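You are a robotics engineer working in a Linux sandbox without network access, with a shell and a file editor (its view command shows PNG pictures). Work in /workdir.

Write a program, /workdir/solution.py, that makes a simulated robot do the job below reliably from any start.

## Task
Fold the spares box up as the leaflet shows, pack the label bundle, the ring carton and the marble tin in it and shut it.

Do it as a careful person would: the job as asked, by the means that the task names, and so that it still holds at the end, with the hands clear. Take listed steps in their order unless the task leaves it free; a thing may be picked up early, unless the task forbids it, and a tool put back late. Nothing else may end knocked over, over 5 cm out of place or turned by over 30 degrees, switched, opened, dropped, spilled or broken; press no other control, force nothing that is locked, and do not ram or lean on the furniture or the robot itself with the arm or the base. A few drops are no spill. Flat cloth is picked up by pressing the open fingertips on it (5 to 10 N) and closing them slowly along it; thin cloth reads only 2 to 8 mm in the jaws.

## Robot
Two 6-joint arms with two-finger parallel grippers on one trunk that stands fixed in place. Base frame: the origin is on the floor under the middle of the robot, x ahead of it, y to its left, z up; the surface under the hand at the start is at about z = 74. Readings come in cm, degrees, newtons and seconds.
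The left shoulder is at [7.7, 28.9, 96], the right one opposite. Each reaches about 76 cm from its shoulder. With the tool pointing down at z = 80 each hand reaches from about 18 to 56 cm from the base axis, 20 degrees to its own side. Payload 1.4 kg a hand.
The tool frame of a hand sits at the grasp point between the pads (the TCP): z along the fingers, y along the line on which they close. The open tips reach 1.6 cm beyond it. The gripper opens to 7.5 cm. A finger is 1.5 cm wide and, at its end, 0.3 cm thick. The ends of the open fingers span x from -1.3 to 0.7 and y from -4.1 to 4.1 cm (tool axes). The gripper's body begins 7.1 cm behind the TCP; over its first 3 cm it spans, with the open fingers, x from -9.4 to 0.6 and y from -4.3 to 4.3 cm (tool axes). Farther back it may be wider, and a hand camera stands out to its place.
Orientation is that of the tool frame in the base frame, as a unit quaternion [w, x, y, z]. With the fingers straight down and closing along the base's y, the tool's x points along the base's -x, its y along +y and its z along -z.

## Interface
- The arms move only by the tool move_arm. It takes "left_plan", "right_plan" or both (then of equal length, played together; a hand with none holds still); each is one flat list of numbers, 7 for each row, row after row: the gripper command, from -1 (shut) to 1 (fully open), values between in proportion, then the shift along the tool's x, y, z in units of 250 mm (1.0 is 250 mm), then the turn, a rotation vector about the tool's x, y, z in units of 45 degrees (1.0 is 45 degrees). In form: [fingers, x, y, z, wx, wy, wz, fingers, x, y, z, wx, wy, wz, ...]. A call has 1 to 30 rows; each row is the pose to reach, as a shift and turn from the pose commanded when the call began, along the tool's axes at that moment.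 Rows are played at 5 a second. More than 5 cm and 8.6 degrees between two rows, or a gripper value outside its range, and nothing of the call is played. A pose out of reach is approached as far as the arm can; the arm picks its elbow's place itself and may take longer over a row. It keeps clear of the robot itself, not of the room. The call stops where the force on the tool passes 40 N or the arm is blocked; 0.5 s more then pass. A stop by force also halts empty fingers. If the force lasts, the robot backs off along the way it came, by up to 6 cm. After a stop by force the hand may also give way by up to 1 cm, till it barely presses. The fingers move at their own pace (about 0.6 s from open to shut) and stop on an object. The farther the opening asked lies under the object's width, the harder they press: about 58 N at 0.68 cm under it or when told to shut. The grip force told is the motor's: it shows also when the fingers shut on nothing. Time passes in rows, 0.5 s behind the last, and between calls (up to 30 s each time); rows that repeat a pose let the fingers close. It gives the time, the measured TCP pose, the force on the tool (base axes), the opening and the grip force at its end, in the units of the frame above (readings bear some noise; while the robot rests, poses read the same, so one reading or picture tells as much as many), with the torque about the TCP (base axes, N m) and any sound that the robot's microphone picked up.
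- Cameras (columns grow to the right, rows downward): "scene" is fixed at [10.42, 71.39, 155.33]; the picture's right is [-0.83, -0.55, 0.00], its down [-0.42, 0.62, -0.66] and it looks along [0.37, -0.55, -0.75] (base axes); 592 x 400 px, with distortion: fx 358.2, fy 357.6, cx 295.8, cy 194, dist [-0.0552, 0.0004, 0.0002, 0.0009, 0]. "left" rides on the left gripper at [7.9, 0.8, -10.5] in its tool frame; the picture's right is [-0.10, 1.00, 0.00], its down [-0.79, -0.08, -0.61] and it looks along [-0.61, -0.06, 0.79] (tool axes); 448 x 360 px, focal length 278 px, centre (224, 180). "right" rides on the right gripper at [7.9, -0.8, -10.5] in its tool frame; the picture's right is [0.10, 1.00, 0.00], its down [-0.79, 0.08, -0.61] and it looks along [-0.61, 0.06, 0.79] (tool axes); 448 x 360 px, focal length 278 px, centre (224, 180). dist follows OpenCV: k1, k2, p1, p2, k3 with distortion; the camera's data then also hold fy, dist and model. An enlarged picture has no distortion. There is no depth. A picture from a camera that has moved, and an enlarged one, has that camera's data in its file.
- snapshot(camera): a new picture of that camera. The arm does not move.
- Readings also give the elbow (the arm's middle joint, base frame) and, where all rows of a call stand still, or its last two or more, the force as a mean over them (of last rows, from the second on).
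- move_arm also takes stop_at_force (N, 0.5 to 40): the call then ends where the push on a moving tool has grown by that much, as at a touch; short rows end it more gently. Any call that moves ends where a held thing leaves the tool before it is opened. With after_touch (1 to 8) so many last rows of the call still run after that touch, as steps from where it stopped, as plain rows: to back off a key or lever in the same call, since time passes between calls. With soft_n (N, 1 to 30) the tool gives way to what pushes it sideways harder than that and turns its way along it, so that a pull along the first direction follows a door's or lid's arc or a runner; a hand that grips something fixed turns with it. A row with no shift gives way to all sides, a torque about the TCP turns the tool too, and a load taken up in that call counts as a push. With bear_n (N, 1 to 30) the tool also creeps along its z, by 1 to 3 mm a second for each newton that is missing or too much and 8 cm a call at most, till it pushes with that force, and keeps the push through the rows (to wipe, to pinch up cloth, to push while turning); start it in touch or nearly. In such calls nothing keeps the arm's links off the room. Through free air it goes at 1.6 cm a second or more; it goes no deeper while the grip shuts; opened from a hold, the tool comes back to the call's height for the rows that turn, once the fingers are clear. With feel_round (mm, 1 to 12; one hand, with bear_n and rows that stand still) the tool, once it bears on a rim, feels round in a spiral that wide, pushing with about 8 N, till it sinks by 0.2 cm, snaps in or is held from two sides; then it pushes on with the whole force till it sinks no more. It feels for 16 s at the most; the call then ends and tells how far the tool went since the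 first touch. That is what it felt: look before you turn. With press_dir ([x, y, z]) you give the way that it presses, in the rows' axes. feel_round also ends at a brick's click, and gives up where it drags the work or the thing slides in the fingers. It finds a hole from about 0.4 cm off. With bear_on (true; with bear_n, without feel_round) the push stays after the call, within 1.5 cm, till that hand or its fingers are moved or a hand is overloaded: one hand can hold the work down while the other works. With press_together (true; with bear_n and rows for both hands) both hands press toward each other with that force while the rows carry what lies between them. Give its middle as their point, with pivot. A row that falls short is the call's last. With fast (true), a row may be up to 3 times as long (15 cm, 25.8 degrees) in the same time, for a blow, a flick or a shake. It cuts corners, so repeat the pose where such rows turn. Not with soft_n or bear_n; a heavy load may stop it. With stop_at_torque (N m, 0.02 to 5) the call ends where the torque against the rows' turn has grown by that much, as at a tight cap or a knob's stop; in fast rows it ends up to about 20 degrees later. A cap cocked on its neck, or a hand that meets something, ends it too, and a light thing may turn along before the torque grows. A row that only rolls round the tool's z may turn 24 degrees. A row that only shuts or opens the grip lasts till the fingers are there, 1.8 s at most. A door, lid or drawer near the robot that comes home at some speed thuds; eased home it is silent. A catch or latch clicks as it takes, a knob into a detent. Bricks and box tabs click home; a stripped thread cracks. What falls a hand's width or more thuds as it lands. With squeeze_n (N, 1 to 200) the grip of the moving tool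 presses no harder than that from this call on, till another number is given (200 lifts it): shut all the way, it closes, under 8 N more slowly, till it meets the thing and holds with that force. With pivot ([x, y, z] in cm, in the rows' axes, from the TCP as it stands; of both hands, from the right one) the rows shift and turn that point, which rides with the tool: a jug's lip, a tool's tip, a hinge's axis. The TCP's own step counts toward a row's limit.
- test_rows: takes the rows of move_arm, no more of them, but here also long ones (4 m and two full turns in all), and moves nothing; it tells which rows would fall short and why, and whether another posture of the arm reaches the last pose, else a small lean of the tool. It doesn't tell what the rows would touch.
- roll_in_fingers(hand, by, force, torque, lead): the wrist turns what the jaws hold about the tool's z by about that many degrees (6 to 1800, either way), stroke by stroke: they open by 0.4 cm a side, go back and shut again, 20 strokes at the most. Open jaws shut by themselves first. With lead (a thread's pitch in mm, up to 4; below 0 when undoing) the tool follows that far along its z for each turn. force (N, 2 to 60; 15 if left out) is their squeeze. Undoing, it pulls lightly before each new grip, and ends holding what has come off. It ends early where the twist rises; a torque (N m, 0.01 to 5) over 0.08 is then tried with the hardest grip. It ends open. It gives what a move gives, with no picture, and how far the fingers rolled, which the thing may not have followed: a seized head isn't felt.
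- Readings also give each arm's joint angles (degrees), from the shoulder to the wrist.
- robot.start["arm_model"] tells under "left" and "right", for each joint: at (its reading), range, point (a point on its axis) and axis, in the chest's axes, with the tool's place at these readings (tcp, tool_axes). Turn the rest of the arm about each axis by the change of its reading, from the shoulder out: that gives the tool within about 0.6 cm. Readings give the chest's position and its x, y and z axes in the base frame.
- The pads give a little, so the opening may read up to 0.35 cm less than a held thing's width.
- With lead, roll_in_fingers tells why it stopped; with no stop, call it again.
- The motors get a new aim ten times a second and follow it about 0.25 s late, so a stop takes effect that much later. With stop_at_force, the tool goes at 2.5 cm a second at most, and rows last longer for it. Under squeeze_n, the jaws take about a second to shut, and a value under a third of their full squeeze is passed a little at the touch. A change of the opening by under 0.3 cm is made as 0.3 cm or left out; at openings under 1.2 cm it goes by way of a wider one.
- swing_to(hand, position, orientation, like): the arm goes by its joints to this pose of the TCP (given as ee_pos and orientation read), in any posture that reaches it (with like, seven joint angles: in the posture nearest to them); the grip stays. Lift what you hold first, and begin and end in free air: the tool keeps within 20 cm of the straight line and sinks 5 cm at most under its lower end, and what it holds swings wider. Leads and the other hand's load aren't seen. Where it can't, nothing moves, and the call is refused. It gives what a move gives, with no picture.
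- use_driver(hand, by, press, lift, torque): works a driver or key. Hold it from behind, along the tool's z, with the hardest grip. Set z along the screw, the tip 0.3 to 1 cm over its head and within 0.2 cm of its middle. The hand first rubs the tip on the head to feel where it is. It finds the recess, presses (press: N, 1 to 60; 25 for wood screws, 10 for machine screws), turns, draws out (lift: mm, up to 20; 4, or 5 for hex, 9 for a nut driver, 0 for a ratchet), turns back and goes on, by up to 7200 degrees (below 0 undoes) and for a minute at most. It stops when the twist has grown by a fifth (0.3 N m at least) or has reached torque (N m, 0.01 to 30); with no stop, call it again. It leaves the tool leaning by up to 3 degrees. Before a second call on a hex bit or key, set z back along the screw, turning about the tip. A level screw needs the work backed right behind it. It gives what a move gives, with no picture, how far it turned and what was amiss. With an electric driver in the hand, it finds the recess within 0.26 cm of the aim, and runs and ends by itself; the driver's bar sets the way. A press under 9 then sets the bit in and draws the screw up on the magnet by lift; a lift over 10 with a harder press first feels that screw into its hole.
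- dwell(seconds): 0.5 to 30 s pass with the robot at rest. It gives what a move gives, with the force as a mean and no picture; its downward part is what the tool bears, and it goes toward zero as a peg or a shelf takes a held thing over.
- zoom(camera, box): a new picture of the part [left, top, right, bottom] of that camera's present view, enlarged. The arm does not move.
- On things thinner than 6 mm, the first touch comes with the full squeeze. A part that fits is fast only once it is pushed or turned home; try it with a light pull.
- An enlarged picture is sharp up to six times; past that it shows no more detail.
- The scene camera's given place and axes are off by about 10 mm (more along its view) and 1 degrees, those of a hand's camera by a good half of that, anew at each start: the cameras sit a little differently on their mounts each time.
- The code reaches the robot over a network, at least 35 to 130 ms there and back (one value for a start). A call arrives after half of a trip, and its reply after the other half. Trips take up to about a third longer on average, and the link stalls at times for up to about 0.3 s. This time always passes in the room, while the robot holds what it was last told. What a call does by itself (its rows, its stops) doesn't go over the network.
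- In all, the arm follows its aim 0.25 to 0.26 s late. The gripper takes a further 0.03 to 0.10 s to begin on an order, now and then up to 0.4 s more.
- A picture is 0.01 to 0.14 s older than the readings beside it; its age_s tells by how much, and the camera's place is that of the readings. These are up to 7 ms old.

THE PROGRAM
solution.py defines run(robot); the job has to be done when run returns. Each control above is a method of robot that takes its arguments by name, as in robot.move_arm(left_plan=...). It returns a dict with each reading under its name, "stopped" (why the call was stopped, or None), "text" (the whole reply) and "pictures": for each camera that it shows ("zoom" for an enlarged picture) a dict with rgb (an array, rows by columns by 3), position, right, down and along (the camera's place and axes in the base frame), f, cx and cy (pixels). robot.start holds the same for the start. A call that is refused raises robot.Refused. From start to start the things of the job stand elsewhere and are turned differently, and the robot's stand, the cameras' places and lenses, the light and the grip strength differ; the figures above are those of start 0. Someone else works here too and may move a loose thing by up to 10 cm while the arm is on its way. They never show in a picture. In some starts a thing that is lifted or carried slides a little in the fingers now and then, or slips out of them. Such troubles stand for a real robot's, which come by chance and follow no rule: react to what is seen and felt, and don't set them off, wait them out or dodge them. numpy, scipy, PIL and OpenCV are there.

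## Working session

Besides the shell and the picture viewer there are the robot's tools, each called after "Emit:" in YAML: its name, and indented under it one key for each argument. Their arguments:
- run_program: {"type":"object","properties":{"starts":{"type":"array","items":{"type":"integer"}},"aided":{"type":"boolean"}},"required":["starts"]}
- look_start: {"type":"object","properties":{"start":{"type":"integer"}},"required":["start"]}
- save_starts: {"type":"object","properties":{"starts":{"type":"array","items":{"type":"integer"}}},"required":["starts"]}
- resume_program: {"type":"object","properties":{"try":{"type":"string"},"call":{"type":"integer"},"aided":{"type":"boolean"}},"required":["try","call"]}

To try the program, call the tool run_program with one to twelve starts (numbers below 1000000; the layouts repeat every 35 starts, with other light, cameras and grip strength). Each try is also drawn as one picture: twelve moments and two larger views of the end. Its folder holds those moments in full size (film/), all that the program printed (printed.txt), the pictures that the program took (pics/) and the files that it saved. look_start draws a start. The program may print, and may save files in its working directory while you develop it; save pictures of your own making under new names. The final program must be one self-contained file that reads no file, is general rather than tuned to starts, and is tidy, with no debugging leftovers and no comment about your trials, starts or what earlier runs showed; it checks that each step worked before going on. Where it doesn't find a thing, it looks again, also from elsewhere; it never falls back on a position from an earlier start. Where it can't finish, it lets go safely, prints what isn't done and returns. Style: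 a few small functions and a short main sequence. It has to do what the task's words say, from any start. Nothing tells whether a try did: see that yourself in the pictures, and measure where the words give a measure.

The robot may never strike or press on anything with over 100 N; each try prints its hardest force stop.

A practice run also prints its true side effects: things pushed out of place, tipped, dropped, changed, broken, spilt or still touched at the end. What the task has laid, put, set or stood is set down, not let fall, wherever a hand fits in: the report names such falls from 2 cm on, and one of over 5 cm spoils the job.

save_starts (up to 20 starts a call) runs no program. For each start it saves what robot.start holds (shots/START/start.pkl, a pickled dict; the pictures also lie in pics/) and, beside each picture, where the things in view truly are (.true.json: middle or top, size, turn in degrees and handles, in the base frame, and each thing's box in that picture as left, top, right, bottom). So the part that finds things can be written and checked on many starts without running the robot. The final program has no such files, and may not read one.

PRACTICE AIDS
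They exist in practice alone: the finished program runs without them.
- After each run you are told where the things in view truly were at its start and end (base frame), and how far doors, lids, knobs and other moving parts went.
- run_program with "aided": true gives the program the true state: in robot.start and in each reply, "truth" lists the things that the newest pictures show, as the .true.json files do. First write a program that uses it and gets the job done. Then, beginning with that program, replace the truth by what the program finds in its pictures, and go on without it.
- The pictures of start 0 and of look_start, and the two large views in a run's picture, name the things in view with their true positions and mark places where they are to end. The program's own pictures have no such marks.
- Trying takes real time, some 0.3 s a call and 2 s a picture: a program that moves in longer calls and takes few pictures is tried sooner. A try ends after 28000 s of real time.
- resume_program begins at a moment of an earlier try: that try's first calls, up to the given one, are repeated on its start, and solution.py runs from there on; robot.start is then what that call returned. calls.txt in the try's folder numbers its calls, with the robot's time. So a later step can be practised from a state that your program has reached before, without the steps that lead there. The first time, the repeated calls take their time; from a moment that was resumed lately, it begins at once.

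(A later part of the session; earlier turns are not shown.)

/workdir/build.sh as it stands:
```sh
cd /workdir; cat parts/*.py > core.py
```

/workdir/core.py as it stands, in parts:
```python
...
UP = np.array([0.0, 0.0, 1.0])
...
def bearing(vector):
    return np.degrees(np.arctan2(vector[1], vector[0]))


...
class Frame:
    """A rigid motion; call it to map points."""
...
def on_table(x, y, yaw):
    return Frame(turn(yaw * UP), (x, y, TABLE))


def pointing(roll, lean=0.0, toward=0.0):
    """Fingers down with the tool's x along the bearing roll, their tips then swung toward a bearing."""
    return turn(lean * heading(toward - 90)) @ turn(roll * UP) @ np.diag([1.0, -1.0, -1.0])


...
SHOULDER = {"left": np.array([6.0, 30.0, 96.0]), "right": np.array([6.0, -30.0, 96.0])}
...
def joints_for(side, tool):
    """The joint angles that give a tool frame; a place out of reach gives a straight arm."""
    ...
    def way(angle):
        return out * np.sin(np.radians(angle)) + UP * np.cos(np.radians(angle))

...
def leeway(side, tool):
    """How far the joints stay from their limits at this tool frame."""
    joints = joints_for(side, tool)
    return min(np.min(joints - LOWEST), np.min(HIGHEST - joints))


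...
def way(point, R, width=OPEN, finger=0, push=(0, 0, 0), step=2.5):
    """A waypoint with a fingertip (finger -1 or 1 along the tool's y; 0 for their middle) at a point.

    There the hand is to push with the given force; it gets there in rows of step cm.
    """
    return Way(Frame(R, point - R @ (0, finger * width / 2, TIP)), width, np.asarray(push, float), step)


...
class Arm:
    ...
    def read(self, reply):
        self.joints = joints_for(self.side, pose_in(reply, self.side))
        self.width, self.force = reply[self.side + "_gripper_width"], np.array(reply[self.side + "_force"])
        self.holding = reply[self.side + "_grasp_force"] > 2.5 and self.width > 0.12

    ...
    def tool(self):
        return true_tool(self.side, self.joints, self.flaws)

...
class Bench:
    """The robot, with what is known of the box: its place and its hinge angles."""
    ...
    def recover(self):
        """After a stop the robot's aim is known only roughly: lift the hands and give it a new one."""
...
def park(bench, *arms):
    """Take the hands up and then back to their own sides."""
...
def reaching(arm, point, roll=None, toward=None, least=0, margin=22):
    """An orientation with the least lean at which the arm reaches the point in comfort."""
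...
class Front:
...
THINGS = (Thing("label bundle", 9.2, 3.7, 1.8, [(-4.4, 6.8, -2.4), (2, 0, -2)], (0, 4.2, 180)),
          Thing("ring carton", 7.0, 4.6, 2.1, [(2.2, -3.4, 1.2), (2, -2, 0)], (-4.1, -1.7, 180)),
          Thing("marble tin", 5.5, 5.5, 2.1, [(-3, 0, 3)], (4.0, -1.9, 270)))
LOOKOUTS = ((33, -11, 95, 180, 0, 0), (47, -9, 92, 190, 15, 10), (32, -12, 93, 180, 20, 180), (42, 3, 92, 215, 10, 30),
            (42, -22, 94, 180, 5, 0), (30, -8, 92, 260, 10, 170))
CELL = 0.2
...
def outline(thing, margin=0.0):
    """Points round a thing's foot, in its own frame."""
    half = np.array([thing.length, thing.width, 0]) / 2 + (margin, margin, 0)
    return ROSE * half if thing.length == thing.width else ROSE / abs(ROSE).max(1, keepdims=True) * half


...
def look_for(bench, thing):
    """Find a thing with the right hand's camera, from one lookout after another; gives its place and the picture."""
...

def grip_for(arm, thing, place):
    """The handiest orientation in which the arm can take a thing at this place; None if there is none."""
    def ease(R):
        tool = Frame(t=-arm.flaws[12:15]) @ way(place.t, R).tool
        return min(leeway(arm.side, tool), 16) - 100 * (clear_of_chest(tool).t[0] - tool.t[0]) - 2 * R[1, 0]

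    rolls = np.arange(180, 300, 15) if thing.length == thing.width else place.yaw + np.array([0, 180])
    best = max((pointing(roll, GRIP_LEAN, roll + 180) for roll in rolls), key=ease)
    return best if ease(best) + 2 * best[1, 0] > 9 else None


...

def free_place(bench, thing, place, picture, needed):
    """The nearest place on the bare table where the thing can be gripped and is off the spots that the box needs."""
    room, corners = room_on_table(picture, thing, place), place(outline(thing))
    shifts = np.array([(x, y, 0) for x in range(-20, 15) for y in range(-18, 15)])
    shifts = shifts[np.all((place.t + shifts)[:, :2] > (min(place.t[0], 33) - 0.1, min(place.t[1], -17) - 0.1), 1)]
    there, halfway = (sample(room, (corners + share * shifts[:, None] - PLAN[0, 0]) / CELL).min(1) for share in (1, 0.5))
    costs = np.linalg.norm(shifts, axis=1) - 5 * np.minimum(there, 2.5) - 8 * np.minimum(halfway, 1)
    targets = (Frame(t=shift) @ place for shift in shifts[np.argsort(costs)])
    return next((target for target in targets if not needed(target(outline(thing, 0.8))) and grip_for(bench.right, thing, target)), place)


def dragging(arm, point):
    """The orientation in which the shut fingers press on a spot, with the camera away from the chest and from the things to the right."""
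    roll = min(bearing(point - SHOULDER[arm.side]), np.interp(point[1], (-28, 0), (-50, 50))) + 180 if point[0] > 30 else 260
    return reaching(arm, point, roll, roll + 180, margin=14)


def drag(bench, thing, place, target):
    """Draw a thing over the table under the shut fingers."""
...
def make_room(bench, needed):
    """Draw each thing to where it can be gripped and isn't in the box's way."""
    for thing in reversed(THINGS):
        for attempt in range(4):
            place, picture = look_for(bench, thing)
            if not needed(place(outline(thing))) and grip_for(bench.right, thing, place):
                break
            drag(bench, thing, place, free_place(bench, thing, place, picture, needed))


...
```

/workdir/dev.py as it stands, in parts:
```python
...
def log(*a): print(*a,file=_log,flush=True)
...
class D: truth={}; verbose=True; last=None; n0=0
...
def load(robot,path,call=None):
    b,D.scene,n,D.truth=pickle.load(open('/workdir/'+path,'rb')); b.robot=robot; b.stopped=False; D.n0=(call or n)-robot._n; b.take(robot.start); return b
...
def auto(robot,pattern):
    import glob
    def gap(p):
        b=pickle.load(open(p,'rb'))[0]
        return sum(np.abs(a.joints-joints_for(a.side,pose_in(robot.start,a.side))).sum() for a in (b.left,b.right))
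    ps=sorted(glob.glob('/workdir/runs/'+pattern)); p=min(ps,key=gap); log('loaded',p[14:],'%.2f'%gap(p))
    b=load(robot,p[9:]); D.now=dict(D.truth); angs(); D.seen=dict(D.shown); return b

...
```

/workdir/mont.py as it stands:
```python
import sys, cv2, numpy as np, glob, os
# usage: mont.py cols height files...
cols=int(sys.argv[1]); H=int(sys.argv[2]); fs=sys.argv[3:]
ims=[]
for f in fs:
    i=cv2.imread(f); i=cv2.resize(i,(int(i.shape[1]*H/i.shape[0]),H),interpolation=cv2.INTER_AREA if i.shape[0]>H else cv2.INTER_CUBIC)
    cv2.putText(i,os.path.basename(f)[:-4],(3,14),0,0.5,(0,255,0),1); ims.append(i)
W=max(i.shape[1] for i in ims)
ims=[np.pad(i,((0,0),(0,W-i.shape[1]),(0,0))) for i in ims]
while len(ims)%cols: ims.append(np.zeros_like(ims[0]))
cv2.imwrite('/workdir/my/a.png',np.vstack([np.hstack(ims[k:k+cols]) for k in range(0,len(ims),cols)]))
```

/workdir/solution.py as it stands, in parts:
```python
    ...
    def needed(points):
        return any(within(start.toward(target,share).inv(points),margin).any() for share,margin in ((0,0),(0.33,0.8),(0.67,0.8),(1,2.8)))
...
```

```bash
cd /workdir; python3 - <<'EOF'
s=open('parts/7_pack.py').read()
s=s.replace('''LOOKOUTS = ((33, -11, 95, 180, 0, 0), (47, -9, 92, 190, 15, 10), (32, -12, 93, 180, 20, 180), (42, 3, 92, 215, 10, 30),
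            (42, -22, 94, 180, 5, 0), (30, -8, 92, 260, 10, 170))''','''LOOKOUTS = ((28, -13, 96, 180, 14, 180), (44, -11, 94, 185, 6, 5), (42, 2, 92, 215, 10, 30), (38, -22, 94, 180, 0, 0),
            (30, -8, 92, 260, 10, 170), (52, -10, 90, 190, 20, 10))''')
s=s.replace('''    return next((target for target in targets if not needed(target(outline(thing, 0.8))) and grip_for(bench.right, thing, target)), place)''','''    return next((target for target in targets if lies_well(bench, thing, target, needed, 0.8)), place)''')
s=s.replace('''            if not needed(place(outline(thing))) and grip_for(bench.right, thing, place):''','''            if lies_well(bench, thing, place, needed):''')
s=s.replace('''def free_place(''','''def lies_well(bench, thing, place, needed, margin=0.0):
    """Whether the thing is off the spots that the box needs, and can be gripped."""
    return not needed(place(outline(thing, margin))) and grip_for(bench.right, thing, place, 9 + 7 * margin) is not None


def free_place(''')
s=s.replace('def grip_for(arm, thing, place):','def grip_for(arm, thing, place, least=7):').replace("return best if ease(best) + 2 * best[1, 0] > 9 else None","return best if ease(best) + 2 * best[1, 0] > least else None")
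s=s.replace('''"""The nearest place on the bare table where the thing can be gripped and is off the spots that the box needs."""''','''"""The nearest place on the bare table where the thing lies well."""''')
open('parts/7_pack.py','w').write(s)
EOF
sh build.sh; python3 - <<'EOF'
import sys,pickle; sys.path.insert(0,'/workdir')
from core import *
class R: pass
r=R(); r.start=pickle.load(open('/workdir/shots/0/start.pkl','rb')); b=Bench(r)
for yaw in (0,30,60,90,120,150):
    print(yaw,[ (lambda ok:(min(ok),max(ok)) if ok else None)([x for x in range(18,75) if grip_for(b.right,THINGS[0],on_table(x,y,yaw),9) is not None]) for y in (-22,-14,-6)])
print([ (lambda ok:(min(ok),max(ok)) if ok else None)([x for x in range(18,75) if grip_for(b.right,THINGS[2],on_table(x,y,0),9) is not None]) for y in (-22,-14,-6)])
for x in (55,60,64,68,70,72):
    p=np.array([x,-13.6,76]); Rr=dragging(b.right,p); print(x,np.degrees(np.arccos(-Rr[2,2])).round(),joints_for('right',way(p,Rr).tool).round(),(way(p,Rr).tool(7.9,0,-10.5)).round(1))
for v in LOOKOUTS: print(round(leeway('right',way(np.array(v[:3]),pointing(*v[3:])).tool)),end=' ')
EOF
```

```text
0 [(30, 62), (30, 61), (30, 57)]
30 [(29, 62), (29, 61), (29, 58)]
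60 [(25, 61), (25, 59), (25, 57)]
90 [(23, 58), (23, 57), (23, 55)]
120 [(25, 59), (25, 57), (26, 53)]
150 [(29, 61), (29, 59), (26, 55)]
[(23, 62), (23, 61), (23, 58)]
55 9.0 [18. 71. 39. 62. -3. 16.] [ 45.3 -13.8  86.7]
60 21.0 [18. 69. 44. 47. -6. 15.] [ 48.3 -13.9  84.5]
64 30.0 [17. 70. 44. 37. -8. 14.] [ 51.1 -13.9  82.5]
68 39.0 [ 17.  72.  44.  26. -10.  12.] [ 54.3 -13.9  80.4]
70 42.0 [ 16.  77.  36.  26. -10.  11.] [ 56.  -13.9  79.7]
72 48.0 [ 16.  77.  40.  17. -11.  10.] [ 57.7 -14.   78.2]
1 8 4 14 11 29 
```

Emit:
run_program:
  starts: [1,2,10]
  aided: true

```text
start 1: the program ran to its end; ended at 30 s after 23 calls; force stops 1, the hardest at 40 N; side effects: sp rings is still touched; picture: runs/110_start1/film.png
truly, at the start (base frame, cm): spares box middle [31.5, 5.2, 74.1], turned 32.0 degrees; label bundle middle [40.5, -20.3, 74.9], turned 73.0 degrees; spares box inside top [31.4, 5.3, 74.3], turned 32.0 degrees; ring carton middle [61.9, -9.5, 75.0], turned 106.0 degrees; marble tin middle [31.5, -22.4, 75.0], turned 92.0 degrees; spindle gear middle [33.9, -33.5, 77.5], turned -90.0 degrees; spares box inner wall middle [40.4, -8.7, 74.1], turned to -0.0 degrees (shut 90.0, open 0.0); spares box left front ear middle [26.4, -10.5, 74.1], turned to -0.0 degrees (shut 90.0, open 0.0); spares box back wall middle [25.9, 14.1, 74.1], turned to -0.0 degrees (shut 90.0, open 0.0); spares box wall top middle [38.8, -6.3, 74.1], turned to -0.0 degrees (shut 90.0, open 0.0); spindle gear middle [42.4, -33.5, 77.5], turned -90.0 degrees; spares box left side middle [20.7, -1.7, 74.1], turned to 0.0 degrees (shut 90.0, open 0.0); spares box front wall middle [37.2, -3.7, 74.1], turned to -0.0 degrees (shut 90.0, open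 0.0); spares box lid middle [20.5, 22.6, 74.1], turned to -0.0 degrees (shut 90.0, open 0.0); spares box right side middle [42.4, 12.1, 74.1], turned to 0.0 degrees (shut 90.0, open 0.0); spares box right back ear middle [36.7, 20.9, 74.1], turned to 0.0 degrees (shut 90.0, open 0.0)
truly, at the end (base frame, cm): spares box middle [31.5, 5.2, 74.1], turned 32.0 degrees; label bundle middle [40.5, -20.3, 74.9], turned 73.0 degrees; spares box inside top [31.4, 5.3, 74.3], turned 32.0 degrees; ring carton middle [59.1, -10.5, 76.3], turned 106.0 degrees; marble tin middle [31.5, -22.4, 75.0], turned 92.0 degrees; spares box right front ear middle [48.0, 3.2, 74.1], turned to -0.0 degrees (shut 90.0, open 0.0); spares box inner wall middle [40.4, -8.7, 74.1], turned to -0.0 degrees (shut 90.0, open 0.0); spares box wall top middle [38.8, -6.3, 74.1], turned to -0.0 degrees (shut 90.0, open 0.0); spares box right lid wing middle [30.2, 29.2, 74.1], turned to 0.0 degrees (shut 90.0, open 0.0); spares box front wall middle [37.2, -3.7, 74.1], turned to -0.0 degrees (shut 90.0, open 0.0); filling nozzle middle [28.4, 58.0, 76.5], turned -90.0 degrees; filling nozzle middle [35.9, 58.0, 76.5], turned -90.0 degrees; spares box right back ear middle [36.7, 20.9, 74.1], turned to 0.0 degrees (shut 90.0, open 0.0); spares box lid flap middle [15.3, 30.7, 74.1], turned to 0.0 degrees (shut 90.0, open 0.0); spares box lid middle [20.5, 22.6, 74.1], turned to -0.0 degrees (shut 90.0, open 0.0); filling nozzle middle [43.4, 58.0, 76.5], turned -90.0 degrees
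truly, parts that move: spares box inner wall turns from 90 (shut) to 0 (open) degrees: -0 at the start, -0 to -0 on the way, -0 at the end; spares box left front ear turns from 90 (shut) to 0 (open) degrees: -0 at the start, -0 to -0 on the way, -0 at the end; spares box back wall turns from 90 (shut) to 0 (open) degrees: -0 at the start, -0 to -0 on the way, -0 at the end; spares box wall top turns from 90 (shut) to 0 (open) degrees: -0 at the start, -0 to -0 on the way, -0 at the end; spares box left side turns from 90 (shut) to 0 (open) degrees: 0 at the start, 0 to 0 on the way, 0 at the end; spares box front wall turns from 90 (shut) to 0 (open) degrees: -0 at the start, -0 to -0 on the way, -0 at the end; spares box lid turns from 90 (shut) to 0 (open) degrees: -0 at the start, -0 to -0 on the way, -0 at the end; spares box right side turns from 90 (shut) to 0 (open) degrees: 0 at the start, 0 to 0 on the way, 0 at the end

start 2: the program ran to its end; ended at 39 s after 28 calls; force stops 1, the hardest at 40 N; side effects: none; picture: runs/110_start2/film.png
truly, at the start (base frame, cm): spares box middle [47.1, 8.2, 74.1], turned 19.0 degrees; label bundle middle [72.2, -13.6, 74.9], turned -3.0 degrees; spares box inside top [47.0, 8.3, 74.3], turned 19.0 degrees; ring carton middle [49.9, -20.5, 75.0], turned 115.0 degrees; marble tin middle [38.3, -17.4, 75.0], turned -80.0 degrees; spares box left back ear middle [31.6, 13.9, 74.1], turned to 0.0 degrees (shut 90.0, open 0.0); spares box left side middle [35.0, 4.0, 74.1], turned to 0.0 degrees (shut 90.0, open 0.0); spares box left lid wing middle [29.2, 24.2, 74.1], turned to 0.0 degrees (shut 90.0, open 0.0); spares box back wall middle [43.6, 18.2, 74.1], turned to -0.0 degrees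 (shut 90.0, open 0.0); spares box lid middle [40.4, 27.7, 74.1], turned to -0.0 degrees (shut 90.0, open 0.0); spares box left front ear middle [38.4, -5.9, 74.1], turned to -0.0 degrees (shut 90.0, open 0.0); spindle gear middle [48.9, -28.5, 77.5], turned -90.0 degrees; big gear middle [39.4, -36.5, 77.0], turned -90.0 degrees; spares box lid flap middle [37.3, 36.7, 74.1], turned to 0.0 degrees (shut 90.0, open 0.0); spares box front wall middle [50.5, -1.9, 74.1], turned to -0.0 degrees (shut 90.0, open 0.0); spares box right back ear middle [55.8, 22.2, 74.1], turned to 0.0 degrees (shut 90.0, open 0.0)
truly, at the end (base frame, cm): spares box middle [47.1, 8.2, 74.1], turned 19.0 degrees; label bundle middle [73.0, -13.4, 74.9], turned -2.0 degrees; spares box inside top [47.0, 8.3, 74.3], turned 19.0 degrees; ring carton middle [49.9, -20.5, 75.0], turned 115.0 degrees; marble tin middle [38.3, -17.4, 75.0], turned -80.0 degrees; spares box inner wall middle [52.4, -7.5, 74.1], turned to -0.0 degrees (shut 90.0, open 0.0); spindle gear middle [57.4, -28.5, 77.5], turned -90.0 degrees; spares box right front ear middle [62.6, 2.4, 74.1], turned to -0.0 degrees (shut 90.0, open 0.0); spares box wall top middle [51.5, -4.7, 74.1], turned to -0.0 degrees (shut 90.0, open 0.0); spares box lid flap middle [37.3, 36.7, 74.1], turned to 0.0 degrees (shut 90.0, open 0.0); spares box front wall middle [50.5, -1.9, 74.1], turned to -0.0 degrees (shut 90.0, open 0.0); spindle gear middle [48.9, -28.5, 77.5], turned -90.0 degrees; spares box left lid wing middle [29.2, 24.2, 74.1], turned to 0.0 degrees (shut 90.0, open 0.0); spares box lid middle [40.4, 27.7, 74.1], turned to -0.0 degrees (shut 90.0, open 0.0); crank rest middle [64.4, -38.5, 75.4], turned -90.0 degrees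; crank middle [64.4, -38.4, 77.8], turned -90.0 degrees
truly, parts that move: spares box left back ear turns from 90 (shut) to 0 (open) degrees: 0 at the start, 0 to 0 on the way, 0 at the end; spares box left side turns from 90 (shut) to 0 (open) degrees: 0 at the start, 0 to 0 on the way, 0 at the end; spares box left lid wing turns from 90 (shut) to 0 (open) degrees: 0 at the start, 0 to 0 on the way, 0 at the end; spares box back wall turns from 90 (shut) to 0 (open) degrees: -0 at the start, -0 to -0 on the way, -0 at the end; spares box lid turns from 90 (shut) to 0 (open) degrees: -0 at the start, -0 to -0 on the way, -0 at the end; spares box left front ear turns from 90 (shut) to 0 (open) degrees: -0 at the start, -0 to -0 on the way, -0 at the end; spares box lid flap turns from 90 (shut) to 0 (open) degrees: 0 at the start, 0 to 0 on the way, 0 at the end; spares box front wall turns from 90 (shut) to 0 (open) degrees: -0 at the start, -0 to -0 on the way, -0 at the end

start 10: the program ran to its end; ended at 53 s after 36 calls; force stops 0; side effects: none; picture: runs/110_start10/film.png
truly, at the start (base frame, cm): spares box middle [34.5, 15.0, 74.1], turned -10.0 degrees; label bundle middle [48.7, -7.5, 74.9], turned 27.0 degrees; spares box inside top [34.5, 15.2, 74.3], turned -10.0 degrees; ring carton middle [53.7, 4.1, 75.0], turned -112.0 degrees; marble tin middle [22.3, -12.8, 75.0], turned 153.0 degrees; spares box back wall middle [36.3, 25.4, 74.1], turned to -0.0 degrees (shut 90.0, open 0.0); spares box left side middle [21.9, 17.2, 74.1], turned to 0.0 degrees (shut 90.0, open 0.0); spares box left back ear middle [23.7, 27.5, 74.1], turned to 0.0 degrees (shut 90.0, open 0.0); spares box right side middle [47.1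, 12.8, 74.1], turned to 0.0 degrees (shut 90.0, open 0.0); spares box front wall middle [32.7, 4.6, 74.1], turned to -0.0 degrees (shut 90.0, open 0.0); spares box right back ear middle [48.9, 23.2, 74.1], turned to 0.0 degrees (shut 90.0, open 0.0); spares box inner wall middle [31.7, -1.2, 74.1], turned to -0.0 degrees (shut 90.0, open 0.0); spares box lid middle [38.0, 35.3, 74.1], turned to 0.0 degrees (shut 90.0, open 0.0); spindle gear middle [33.9, -18.5, 77.5], turned -90.0 degrees; spares box wall top middle [32.2, 1.6, 74.1], turned to -0.0 degrees (shut 90.0, open 0.0); spares box left front ear middle [20.1, 6.8, 74.1], turned to -0.0 degrees (shut 90.0, open 0.0)
truly, at the end (base frame, cm): spares box middle [34.5, 15.0, 74.1], turned -10.0 degrees; label bundle middle [48.7, -10.9, 74.9], turned 22.0 degrees; spares box inside top [34.5, 15.2, 74.3], turned -10.0 degrees; ring carton middle [58.9, -11.8, 75.0], turned -106.0 degrees; marble tin middle [23.6, -12.6, 75.0], turned 153.0 degrees; spares box left lid wing middle [26.5, 37.7, 74.1], turned to 0.0 degrees (shut 90.0, open 0.0); spares box lid middle [38.0, 35.3, 74.1], turned to 0.0 degrees (shut 90.0, open 0.0); spares box lid flap middle [39.6, 44.8, 74.1], turned to 0.0 degrees (shut 90.0, open 0.0); spindle gear middle [33.9, -18.5, 77.5], turned -90.0 degrees; spares box left back ear middle [23.7, 27.5, 74.1], turned to 0.0 degrees (shut 90.0, open 0.0); spares box back wall middle [36.3, 25.4, 74.1], turned to -0.0 degrees (shut 90.0, open 0.0); spindle gear middle [42.4, -18.5, 77.5], turned -90.0 degrees; big gear middle [24.4, -26.5, 77.0], turned -90.0 degrees; spares box inner wall middle [31.7, -1.2, 74.1], turned to -0.0 degrees (shut 90.0, open 0.0); spares box right lid wing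 middle [49.6, 33.7, 74.1], turned to 0.0 degrees (shut 90.0, open 0.0); idler gear middle [35.4, -27.5, 75.4], turned -90.0 degrees
truly, parts that move: spares box back wall turns from 90 (shut) to 0 (open) degrees: -0 at the start, -0 to -0 on the way, -0 at the end; spares box left side turns from 90 (shut) to 0 (open) degrees: 0 at the start, 0 to 0 on the way, 0 at the end; spares box left back ear turns from 90 (shut) to 0 (open) degrees: 0 at the start, 0 to 0 on the way, 0 at the end; spares box right side turns from 90 (shut) to 0 (open) degrees: 0 at the start, 0 to 0 on the way, 0 at the end; spares box front wall turns from 90 (shut) to 0 (open) degrees: -0 at the start, -0 to -0 on the way, -0 at the end; spares box right back ear turns from 90 (shut) to 0 (open) degrees: 0 at the start, 0 to 0 on the way, 0 at the end; spares box inner wall turns from 90 (shut) to 0 (open) degrees: -0 at the start, -0 to -0 on the way, -0 at the end; spares box lid turns from 90 (shut) to 0 (open) degrees: 0 at the start, 0 to 0 on the way, 0 at the end
```

```bash
cd /workdir; for d in $(ls -d runs/* | tail -3); do echo == $d; cut -c1-150 $d/log.txt; done
```

```text
== runs/110_start1
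found 30.0,5.1,74.0 30.02097112730081 
  find marbl 29.2,-22.8,-15.0 true 31.5,-22.4,75.0,92.0,0.0
  find ring  None true 61.9,-9.5,75.0,106.0,0.0
  find ring  59.8,-10.2,103.4 true 61.9,-9.5,75.0,106.0,0.0
  target 54.8,-12.2
  find ring  59.3,-9.6,102.6 true 61.9,-9.5,75.0,106.0,0.0
  find ring  None true 58.9,-10.4,76.3,106.0,90.0
  find ring  57.9,-10.8,105.9 true 58.9,-10.4,76.3,106.0,90.0
  target 53.9,-10.8
  find ring  57.9,-10.0,101.0 true 58.9,-10.4,76.3,106.0,90.0
STUCK stopped in row 7 (right hand): the force on the tool passed its limit at 40 N (the readings are from after the stop); the commanded pose is now 
run:10 make_room:1377 drag:1364 slide:684 mb:36 move_both:540 Stuck('stopped in row 7 (right hand): the force on the tool passed its limit at 40 N (th
== runs/110_start10
found 34.6,15.5,74.0 -12.478826952766545 
  find marbl 21.6,-12.4,-30.0 true 22.3,-12.8,75.0,153.0,0.0
  target 23.6,-12.4
  find marbl 22.1,-12.3,75.0 true 22.3,-12.8,75.0,153.0,0.0
  find marbl 23.0,-12.4,60.0 true 23.6,-12.6,75.0,153.0,0.0
  find ring  None true 53.7,4.1,75.0,-112.0,0.0
  find ring  54.2,3.8,68.1 true 53.7,4.1,75.0,-112.0,0.0
  target 58.2,-11.2
  find ring  53.7,5.1,66.4 true 53.7,4.1,75.0,-112.0,0.0
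  find ring  None true 58.9,-11.8,75.0,-106.0,0.0
  find ring  58.8,-12.4,71.0 true 58.9,-11.8,75.0,-106.0,0.0
  find label 48.2,-8.5,26.1 true 48.7,-7.5,74.9,27.0,0.0
  target 48.2,-10.5
  find label 48.3,-7.4,23.9 true 48.7,-7.5,74.9,27.0,0.0
  find label 48.1,-12.1,20.1 true 48.7,-10.9,74.9,22.0,0.0
== runs/110_start2
found 48.1,9.0,74.0 17.9650300452947 
  find marbl 39.3,-17.2,90.0 true 38.3,-17.4,75.0,-80.0,0.0
  find ring  None true 49.9,-20.5,75.0,115.0,0.0
  find ring  51.2,-20.3,114.0 true 49.9,-20.5,75.0,115.0,0.0
  find label None true 72.2,-13.6,74.9,-3.0,0.0
  find label 74.6,-13.9,175.6 true 72.2,-13.6,74.9,-3.0,0.0
  target 61.6,-14.9
  find label 72.7,-13.9,175.6 true 72.2,-13.6,74.9,-3.0,0.0
  find label None true 72.6,-13.5,74.9,-2.0,0.0
  find label 74.9,-13.7,-4.9 true 72.6,-13.5,74.9,-2.0,0.0
  target 61.9,-15.7
  find label 73.1,-13.9,-5.4 true 72.6,-13.5,74.9,-2.0,0.0
STUCK stopped in row 8 (right hand): the force on the tool passed its limit at 40 N (the readings are from after the stop); the commanded pose is now 
run:10 make_room:1377 drag:1364 slide:690 mb:36 move_both:540 Stuck('stopped in row 8 (right hand): the force on the tool passed its limit at 40 N (th
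```

```bash
cd /workdir; ls runs/110_start2/film; grep -n "" runs/110_start2/calls.txt | tail -14 | cut -c1-220; python3 mont.py 4 330 $(ls runs/110_start2/film/*.png | tail -8) $(ls runs/110_start2/pics/*.png | tail -4)
```

```text
00_0s.png
01_6s.png
02_6s.png
03_11s.png
04_16s.png
05_16s.png
06_26s.png
07_26s.png
08_32s.png
09_39s.png
10_39s.png
11_39s.png
15:15 16.5 s snapshot
16:16 19.1 s move_arm
17:17 19.1 s snapshot
18:18 21.3 s move_arm
19:19 25.9 s move_arm
20:20 28.0 s move_arm
21:21 30.6 s move_arm
22:22 30.6 s snapshot
23:23 32.3 s move_arm
24:24 32.3 s snapshot
25:25 34.8 s move_arm
26:26 34.9 s snapshot
27:27 37.0 s move_arm
28:28 39.1 s move_arm
```

View /workdir/my/a.png

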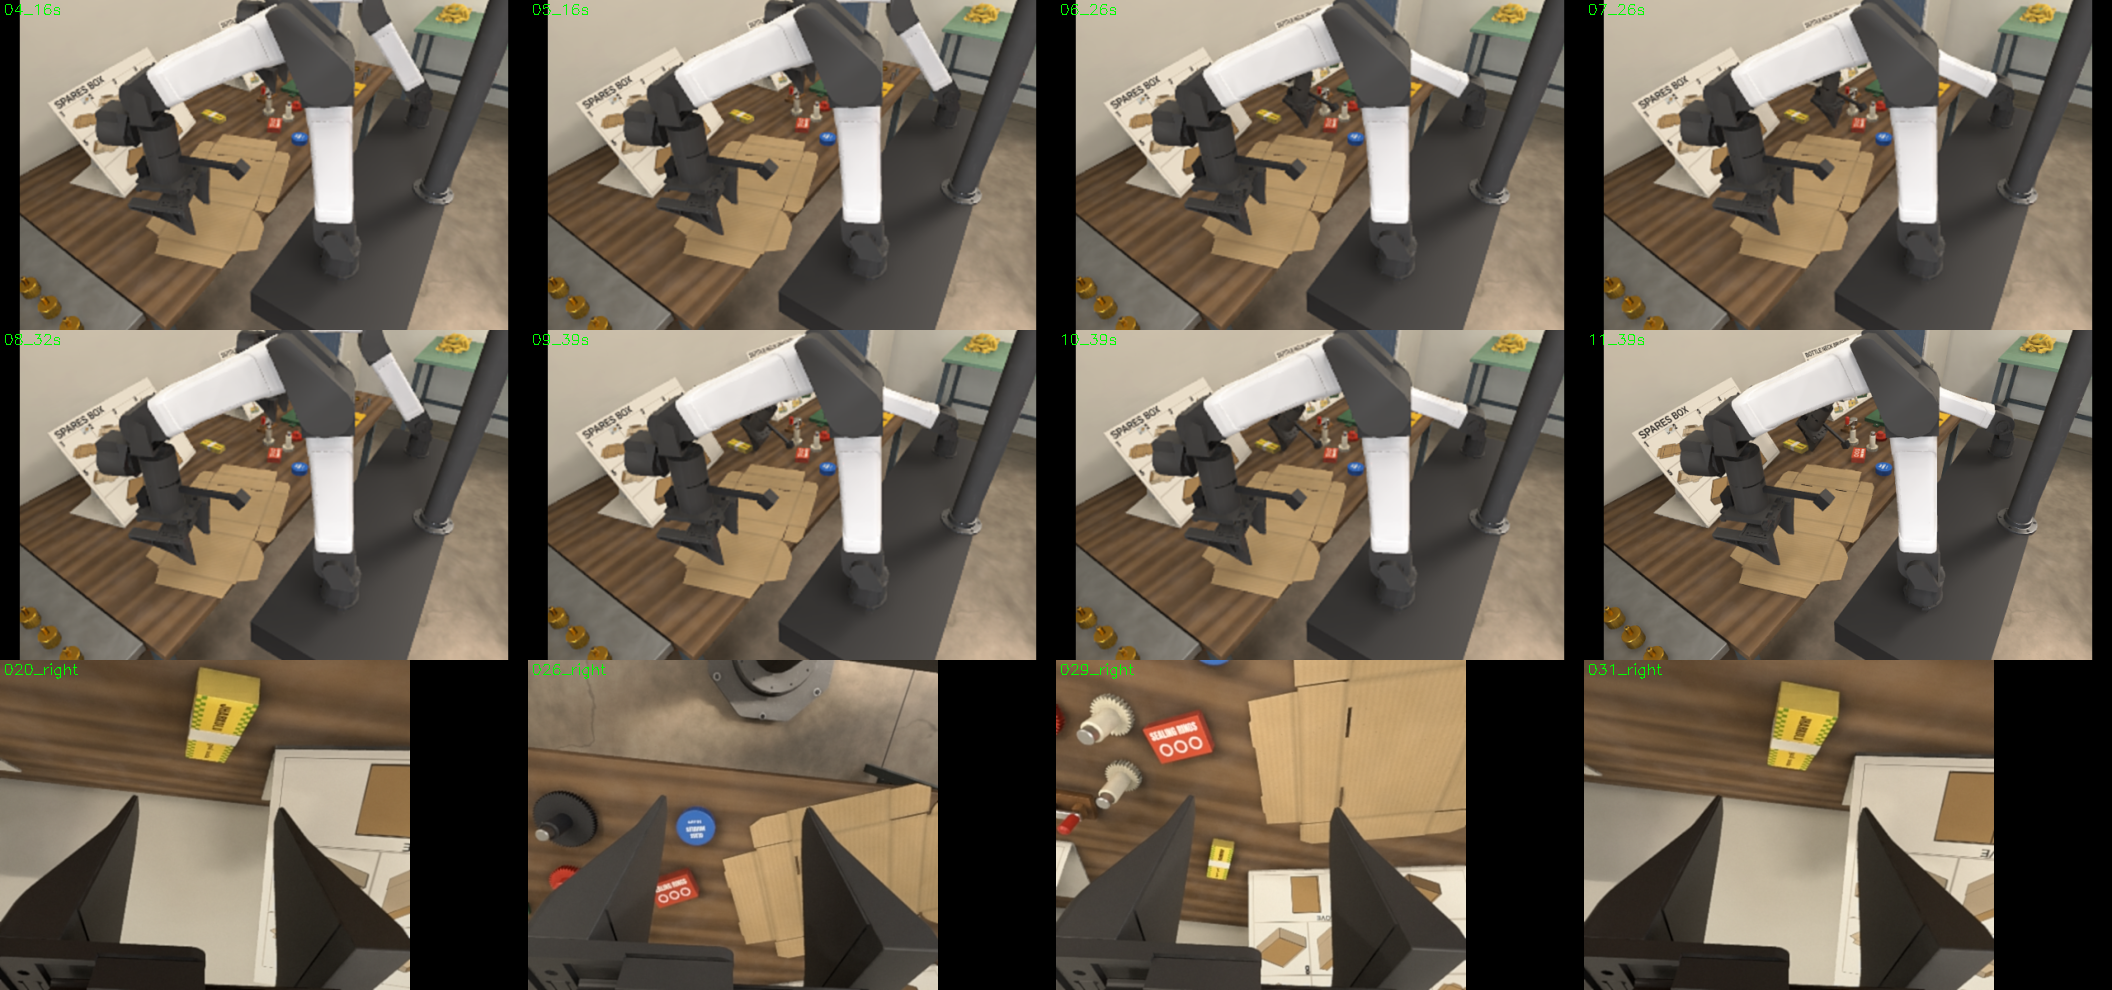

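```bash
cd /workdir; grep CK runs/098_start[012]/log.txt | grep cal; cat > solution.py <<'EOF'
import sys; sys.path.insert(0,'/workdir')
from dev import *
@guard
def run(robot):
    b=auto(robot,'098_*/ck_cal.pkl'); D.verbose=True; park(b,b.left)
    for thing in THINGS[:2]:
        for off in (270,225,180):
            D.verbose=False; place,pic=look_for(b,thing)
            if np.linalg.norm((place.t-SHOULDER['right'])[:2])<50: break
            def posture(arm,point):
                out=bearing(point-SHOULDER['right']); R=reaching(arm,point,out+off,out,margin=12)
                return R
            core.dragging=posture; log('NOTE off',off,'lean',np.degrees(np.arccos(-posture(b.right,place.t+2*UP)[2,2])).round())
            if off==180 and place.t[0]>68: break
            D.verbose=True
            try: drag(b,thing,place,Frame(t=(-4,0,0))@place)
            except Stuck: b.recover()
    D.verbose=False; look_for(b,THINGS[0])
EOF
```

```text
runs/098_start0/log.txt:CK cal 67
runs/098_start1/log.txt:CK cal 55
runs/098_start2/log.txt:CK cal 55
```

Emit:
resume_program:
  try: "098_start2"
  call: 55
  aided: true

```text
start 2: the program ran to its end; ended at 132 s after 22 calls; force stops 0; side effects: none; picture: runs/111_start2/film.png
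truly, at the start (base frame, cm): spares box middle [47.1, 8.2, 74.1], turned 19.0 degrees; label bundle middle [72.2, -13.6, 74.9], turned -3.0 degrees; spares box inside top [47.0, 8.3, 74.3], turned 19.0 degrees; ring carton middle [49.9, -20.5, 75.0], turned 115.0 degrees; marble tin middle [38.3, -17.4, 75.0], turned -80.0 degrees; spares box left back ear middle [31.6, 13.9, 74.1], turned to 0.0 degrees (shut 90.0, open 0.0); spares box left side middle [35.0, 4.0, 74.1], turned to 0.0 degrees (shut 90.0, open 0.0); spares box left lid wing middle [29.2, 24.2, 74.1], turned to 0.0 degrees (shut 90.0, open 0.0); spares box back wall middle [43.6, 18.2, 74.1], turned to -0.0 degrees (shut 90.0, open 0.0); spares box lid middle [40.4, 27.7, 74.1], turned to -0.0 degrees (shut 90.0, open 0.0); spares box left front ear middle [38.4, -5.9, 74.1], turned to -0.0 degrees (shut 90.0, open 0.0); spindle gear middle [48.9, -28.5, 77.5], turned -90.0 degrees; big gear middle [39.4, -36.5, 77.0], turned -90.0 degrees; spares box lid flap middle [37.3, 36.7, 74.1], turned to 0.0 degrees (shut 90.0, open 0.0); spares box front wall middle [50.5, -1.9, 74.1], turned to -0.0 degrees (shut 90.0, open 0.0); spares box right back ear middle [55.8, 22.2, 74.1], turned to 0.0 degrees (shut 90.0, open 0.0)
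truly, at the end (base frame, cm): spares box middle [38.4, 13.9, 74.2], turned 5.0 degrees; label bundle middle [66.9, -13.2, 78.6], turned -176.0 degrees; spares box inside top [38.4, 14.1, 74.3], turned 5.0 degrees; ring carton middle [49.9, -20.5, 75.0], turned 115.0 degrees; marble tin middle [38.3, -17.4, 75.0], turned -80.0 degrees; spares box lid flap middle [35.7, 44.0, 74.2], turned to 0.0 degrees (shut 90.0, open 0.0); spares box lid middle [36.6, 34.5, 74.1], turned to 0.0 degrees (shut 90.0, open 0.0); spares box left lid wing middle [24.8, 33.8, 74.2], turned to 0.0 degrees (shut 90.0, open 0.0); spares box inner wall middle [39.9, -2.5, 74.2], turned to 0.1 degrees (shut 90.0, open 0.0); spares box right front ear middle [52.1, 4.6, 74.2], turned to 0.0 degrees (shut 90.0, open 0.0); spares box wall top middle [39.6, 0.4, 74.2], turned to -0.0 degrees (shut 90.0, open 0.0); spindle gear middle [48.9, -28.5, 77.5], turned -90.0 degrees; spares box back wall middle [37.5, 24.5, 74.2], turned to -0.0 degrees (shut 90.0, open 0.0); spindle gear middle [57.4, -28.5, 77.5], turned -90.0 degrees; spares box front wall middle [39.4, 3.4, 74.2], turned to -0.0 degrees (shut 90.0, open 0.0); spares box left back ear middle [24.7, 23.3, 74.2], turned to 0.0 degrees (shut 90.0, open 0.0)
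truly, parts that move: spares box left back ear turns from 90 (shut) to 0 (open) degrees: 0 at the start, 0 to 0 on the way, 0 at the end; spares box left side turns from 90 (shut) to 0 (open) degrees: 0 at the start, 0 to 0 on the way, 0 at the end; spares box left lid wing turns from 90 (shut) to 0 (open) degrees: 0 at the start, 0 to 0 on the way, 0 at the end; spares box back wall turns from 90 (shut) to 0 (open) degrees: -0 at the start, -0 to -0 on the way, -0 at the end; spares box lid turns from 90 (shut) to 0 (open) degrees: -0 at the start, -0 to -0 on the way, 0 at the end; spares box left front ear turns from 90 (shut) to 0 (open) degrees: -0 at the start, -0 to -0 on the way, 0 at the end; spares box lid flap turns from 90 (shut) to 0 (open) degrees: 0 at the start, 0 to 0 on the way, 0 at the end; spares box front wall turns from 90 (shut) to 0 (open) degrees: -0 at the start, -0 to -0 on the way, -0 at the end
```

Emit:
resume_program:
  try: "098_start1"
  call: 55
  aided: true

```text
start 1: the program ran to its end; ended at 157 s after 44 calls; force stops 0; side effects: none; picture: runs/112_start1/film.png
truly, at the start (base frame, cm): spares box middle [31.5, 5.2, 74.1], turned 32.0 degrees; label bundle middle [40.5, -20.3, 74.9], turned 73.0 degrees; spares box inside top [31.4, 5.3, 74.3], turned 32.0 degrees; ring carton middle [61.9, -9.5, 75.0], turned 106.0 degrees; marble tin middle [31.5, -22.4, 75.0], turned 92.0 degrees; spindle gear middle [33.9, -33.5, 77.5], turned -90.0 degrees; spares box inner wall middle [40.4, -8.7, 74.1], turned to -0.0 degrees (shut 90.0, open 0.0); spares box left front ear middle [26.4, -10.5, 74.1], turned to -0.0 degrees (shut 90.0, open 0.0); spares box back wall middle [25.9, 14.1, 74.1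], turned to -0.0 degrees (shut 90.0, open 0.0); spares box wall top middle [38.8, -6.3, 74.1], turned to -0.0 degrees (shut 90.0, open 0.0); spindle gear middle [42.4, -33.5, 77.5], turned -90.0 degrees; spares box left side middle [20.7, -1.7, 74.1], turned to 0.0 degrees (shut 90.0, open 0.0); spares box front wall middle [37.2, -3.7, 74.1], turned to -0.0 degrees (shut 90.0, open 0.0); spares box lid middle [20.5, 22.6, 74.1], turned to -0.0 degrees (shut 90.0, open 0.0); spares box right side middle [42.4, 12.1, 74.1], turned to 0.0 degrees (shut 90.0, open 0.0); spares box right back ear middle [36.7, 20.9, 74.1], turned to 0.0 degrees (shut 90.0, open 0.0)
truly, at the end (base frame, cm): spares box middle [38.2, 13.9, 74.2], turned 7.0 degrees; label bundle middle [40.5, -20.3, 74.9], turned 73.0 degrees; spares box inside top [38.2, 14.0, 74.3], turned 7.0 degrees; ring carton middle [52.2, -10.2, 75.0], turned 107.0 degrees; marble tin middle [31.5, -22.4, 75.0], turned 92.0 degrees; spares box lid flap middle [34.6, 43.9, 74.2], turned to 0.0 degrees (shut 90.0, open 0.0); spares box lid middle [35.7, 34.3, 74.1], turned to 0.0 degrees (shut 90.0, open 0.0); spares box left lid wing middle [24.0, 33.2, 74.2], turned to 0.0 degrees (shut 90.0, open 0.0); spindle gear middle [42.4, -33.5, 77.5], turned -90.0 degrees; spindle gear middle [33.9, -33.5, 77.5], turned -90.0 degrees; spares box right lid wing middle [47.3, 36.1, 74.2], turned to 0.1 degrees (shut 90.0, open 0.0); spares box back wall middle [36.9, 24.4, 74.2], turned to -0.0 degrees (shut 90.0, open 0.0); filling nozzle middle [35.9, 58.0, 76.5], turned -90.0 degrees; filling nozzle middle [28.4, 58.0, 76.5], turned -90.0 degrees; spares box left back ear middle [24.2, 22.7, 74.2], turned to 0.0 degrees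 (shut 90.0, open 0.0); filling nozzle middle [43.4, 58.0, 76.5], turned -90.0 degrees
truly, parts that move: spares box inner wall turns from 90 (shut) to 0 (open) degrees: -0 at the start, -0 to 0.1 on the way, 0 at the end; spares box left front ear turns from 90 (shut) to 0 (open) degrees: -0 at the start, -0 to -0 on the way, 0 at the end; spares box back wall turns from 90 (shut) to 0 (open) degrees: -0 at the start, -0 to -0 on the way, -0 at the end; spares box wall top turns from 90 (shut) to 0 (open) degrees: -0 at the start, -0.1 to -0 on the way, -0 at the end; spares box left side turns from 90 (shut) to 0 (open) degrees: 0 at the start, 0 to 0 on the way, 0 at the end; spares box front wall turns from 90 (shut) to 0 (open) degrees: -0 at the start, -0 to -0 on the way, -0 at the end; spares box lid turns from 90 (shut) to 0 (open) degrees: -0 at the start, -0 to -0 on the way, 0 at the end; spares box right side turns from 90 (shut) to 0 (open) degrees: 0 at the start, 0 to 0 on the way, 0 at the end
```

```bash
cd /workdir; for d in $(ls -d runs/* | tail -2); do echo == $d; grep -v "None\|look_cl" $d/log.txt | cut -c1-110; done
```

```text
== runs/111_start2
loaded 098_start2/ck_cal.pkl 1.84
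  find label 72.9,-13.9,177.4 true 72.2,-13.6,74.9,-3.0,0.0
NOTE off 270 lean 36.0
  find label 72.6,-13.9,178.2 true 72.2,-13.6,74.9,-3.0,0.0
63 slide r 27.2,-31.1,0.9 e-0.7,-0.0,-0.9 F-3,-0,6 w0.0 
64 slide r 23.1,-30.7,-0.6 e-1.3,0.0,-1.5 F8,0,2 w0.0 
65 slide r 23.2,-30.5,7.2 e0.1,0.2,-0.1 F1,0,-2 w0.0 
run:8 look_for:1303 Stuck("the label bundle wasn't found")
== runs/112_start1
loaded 098_start1/ck_cal.pkl 1.36
  find label 39.2,-20.6,73.5 true 40.5,-20.3,74.9,73.0,0.0
  find ring  60.5,-9.9,107.4 true 61.9,-9.5,75.0,106.0,0.0
NOTE off 270 lean 15.0
  find ring  60.8,-9.8,106.8 true 61.9,-9.5,75.0,106.0,0.0
71 slide r 19.7,-26.8,1.6 e-1.0,-0.2,-0.5 F-2,0,6 w0.0 
72 slide r 16.4,-26.3,1.5 e-0.0,-0.1,-0.1 F-4,-1,6 w0.0 
73 slide r 16.1,-26.2,8.7 e-0.3,0.1,-0.7 F-6,-3,-1 w0.0 
  find ring  57.2,-10.1,107.3 true 58.6,-9.8,75.0,106.0,0.0
NOTE off 225 lean 15.0
  find ring  57.3,-10.1,107.1 true 58.6,-9.8,75.0,106.0,0.0
80 slide r 16.5,-26.5,1.7 e-0.8,-0.0,-0.4 F2,1,8 w0.0 
81 slide r 12.8,-26.1,1.6 e-0.4,-0.1,-0.1 F-4,-2,7 w0.0 
82 slide r 13.1,-25.9,9.7 e0.3,0.2,0.2 F-4,-1,1 w0.0 
  find ring  53.9,-10.6,107.0 true 55.1,-10.1,75.0,106.0,0.0
NOTE off 180 lean 12.0
  find ring  53.7,-10.4,106.8 true 55.1,-10.1,75.0,106.0,0.0
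89 slide r 12.7,-26.4,1.6 e-0.9,-0.1,-0.5 F5,1,11 w0.0 
90 slide r 9.5,-26.1,1.7 e-0.3,-0.2,0.1 F7,2,5 w0.0 
91 slide r 9.6,-26.2,8.8 e0.0,-0.1,-0.9 F0,-1,-2 w0.0 
  find label 39.2,-20.5,73.9 true 40.5,-20.3,74.9,73.0,0.0
```

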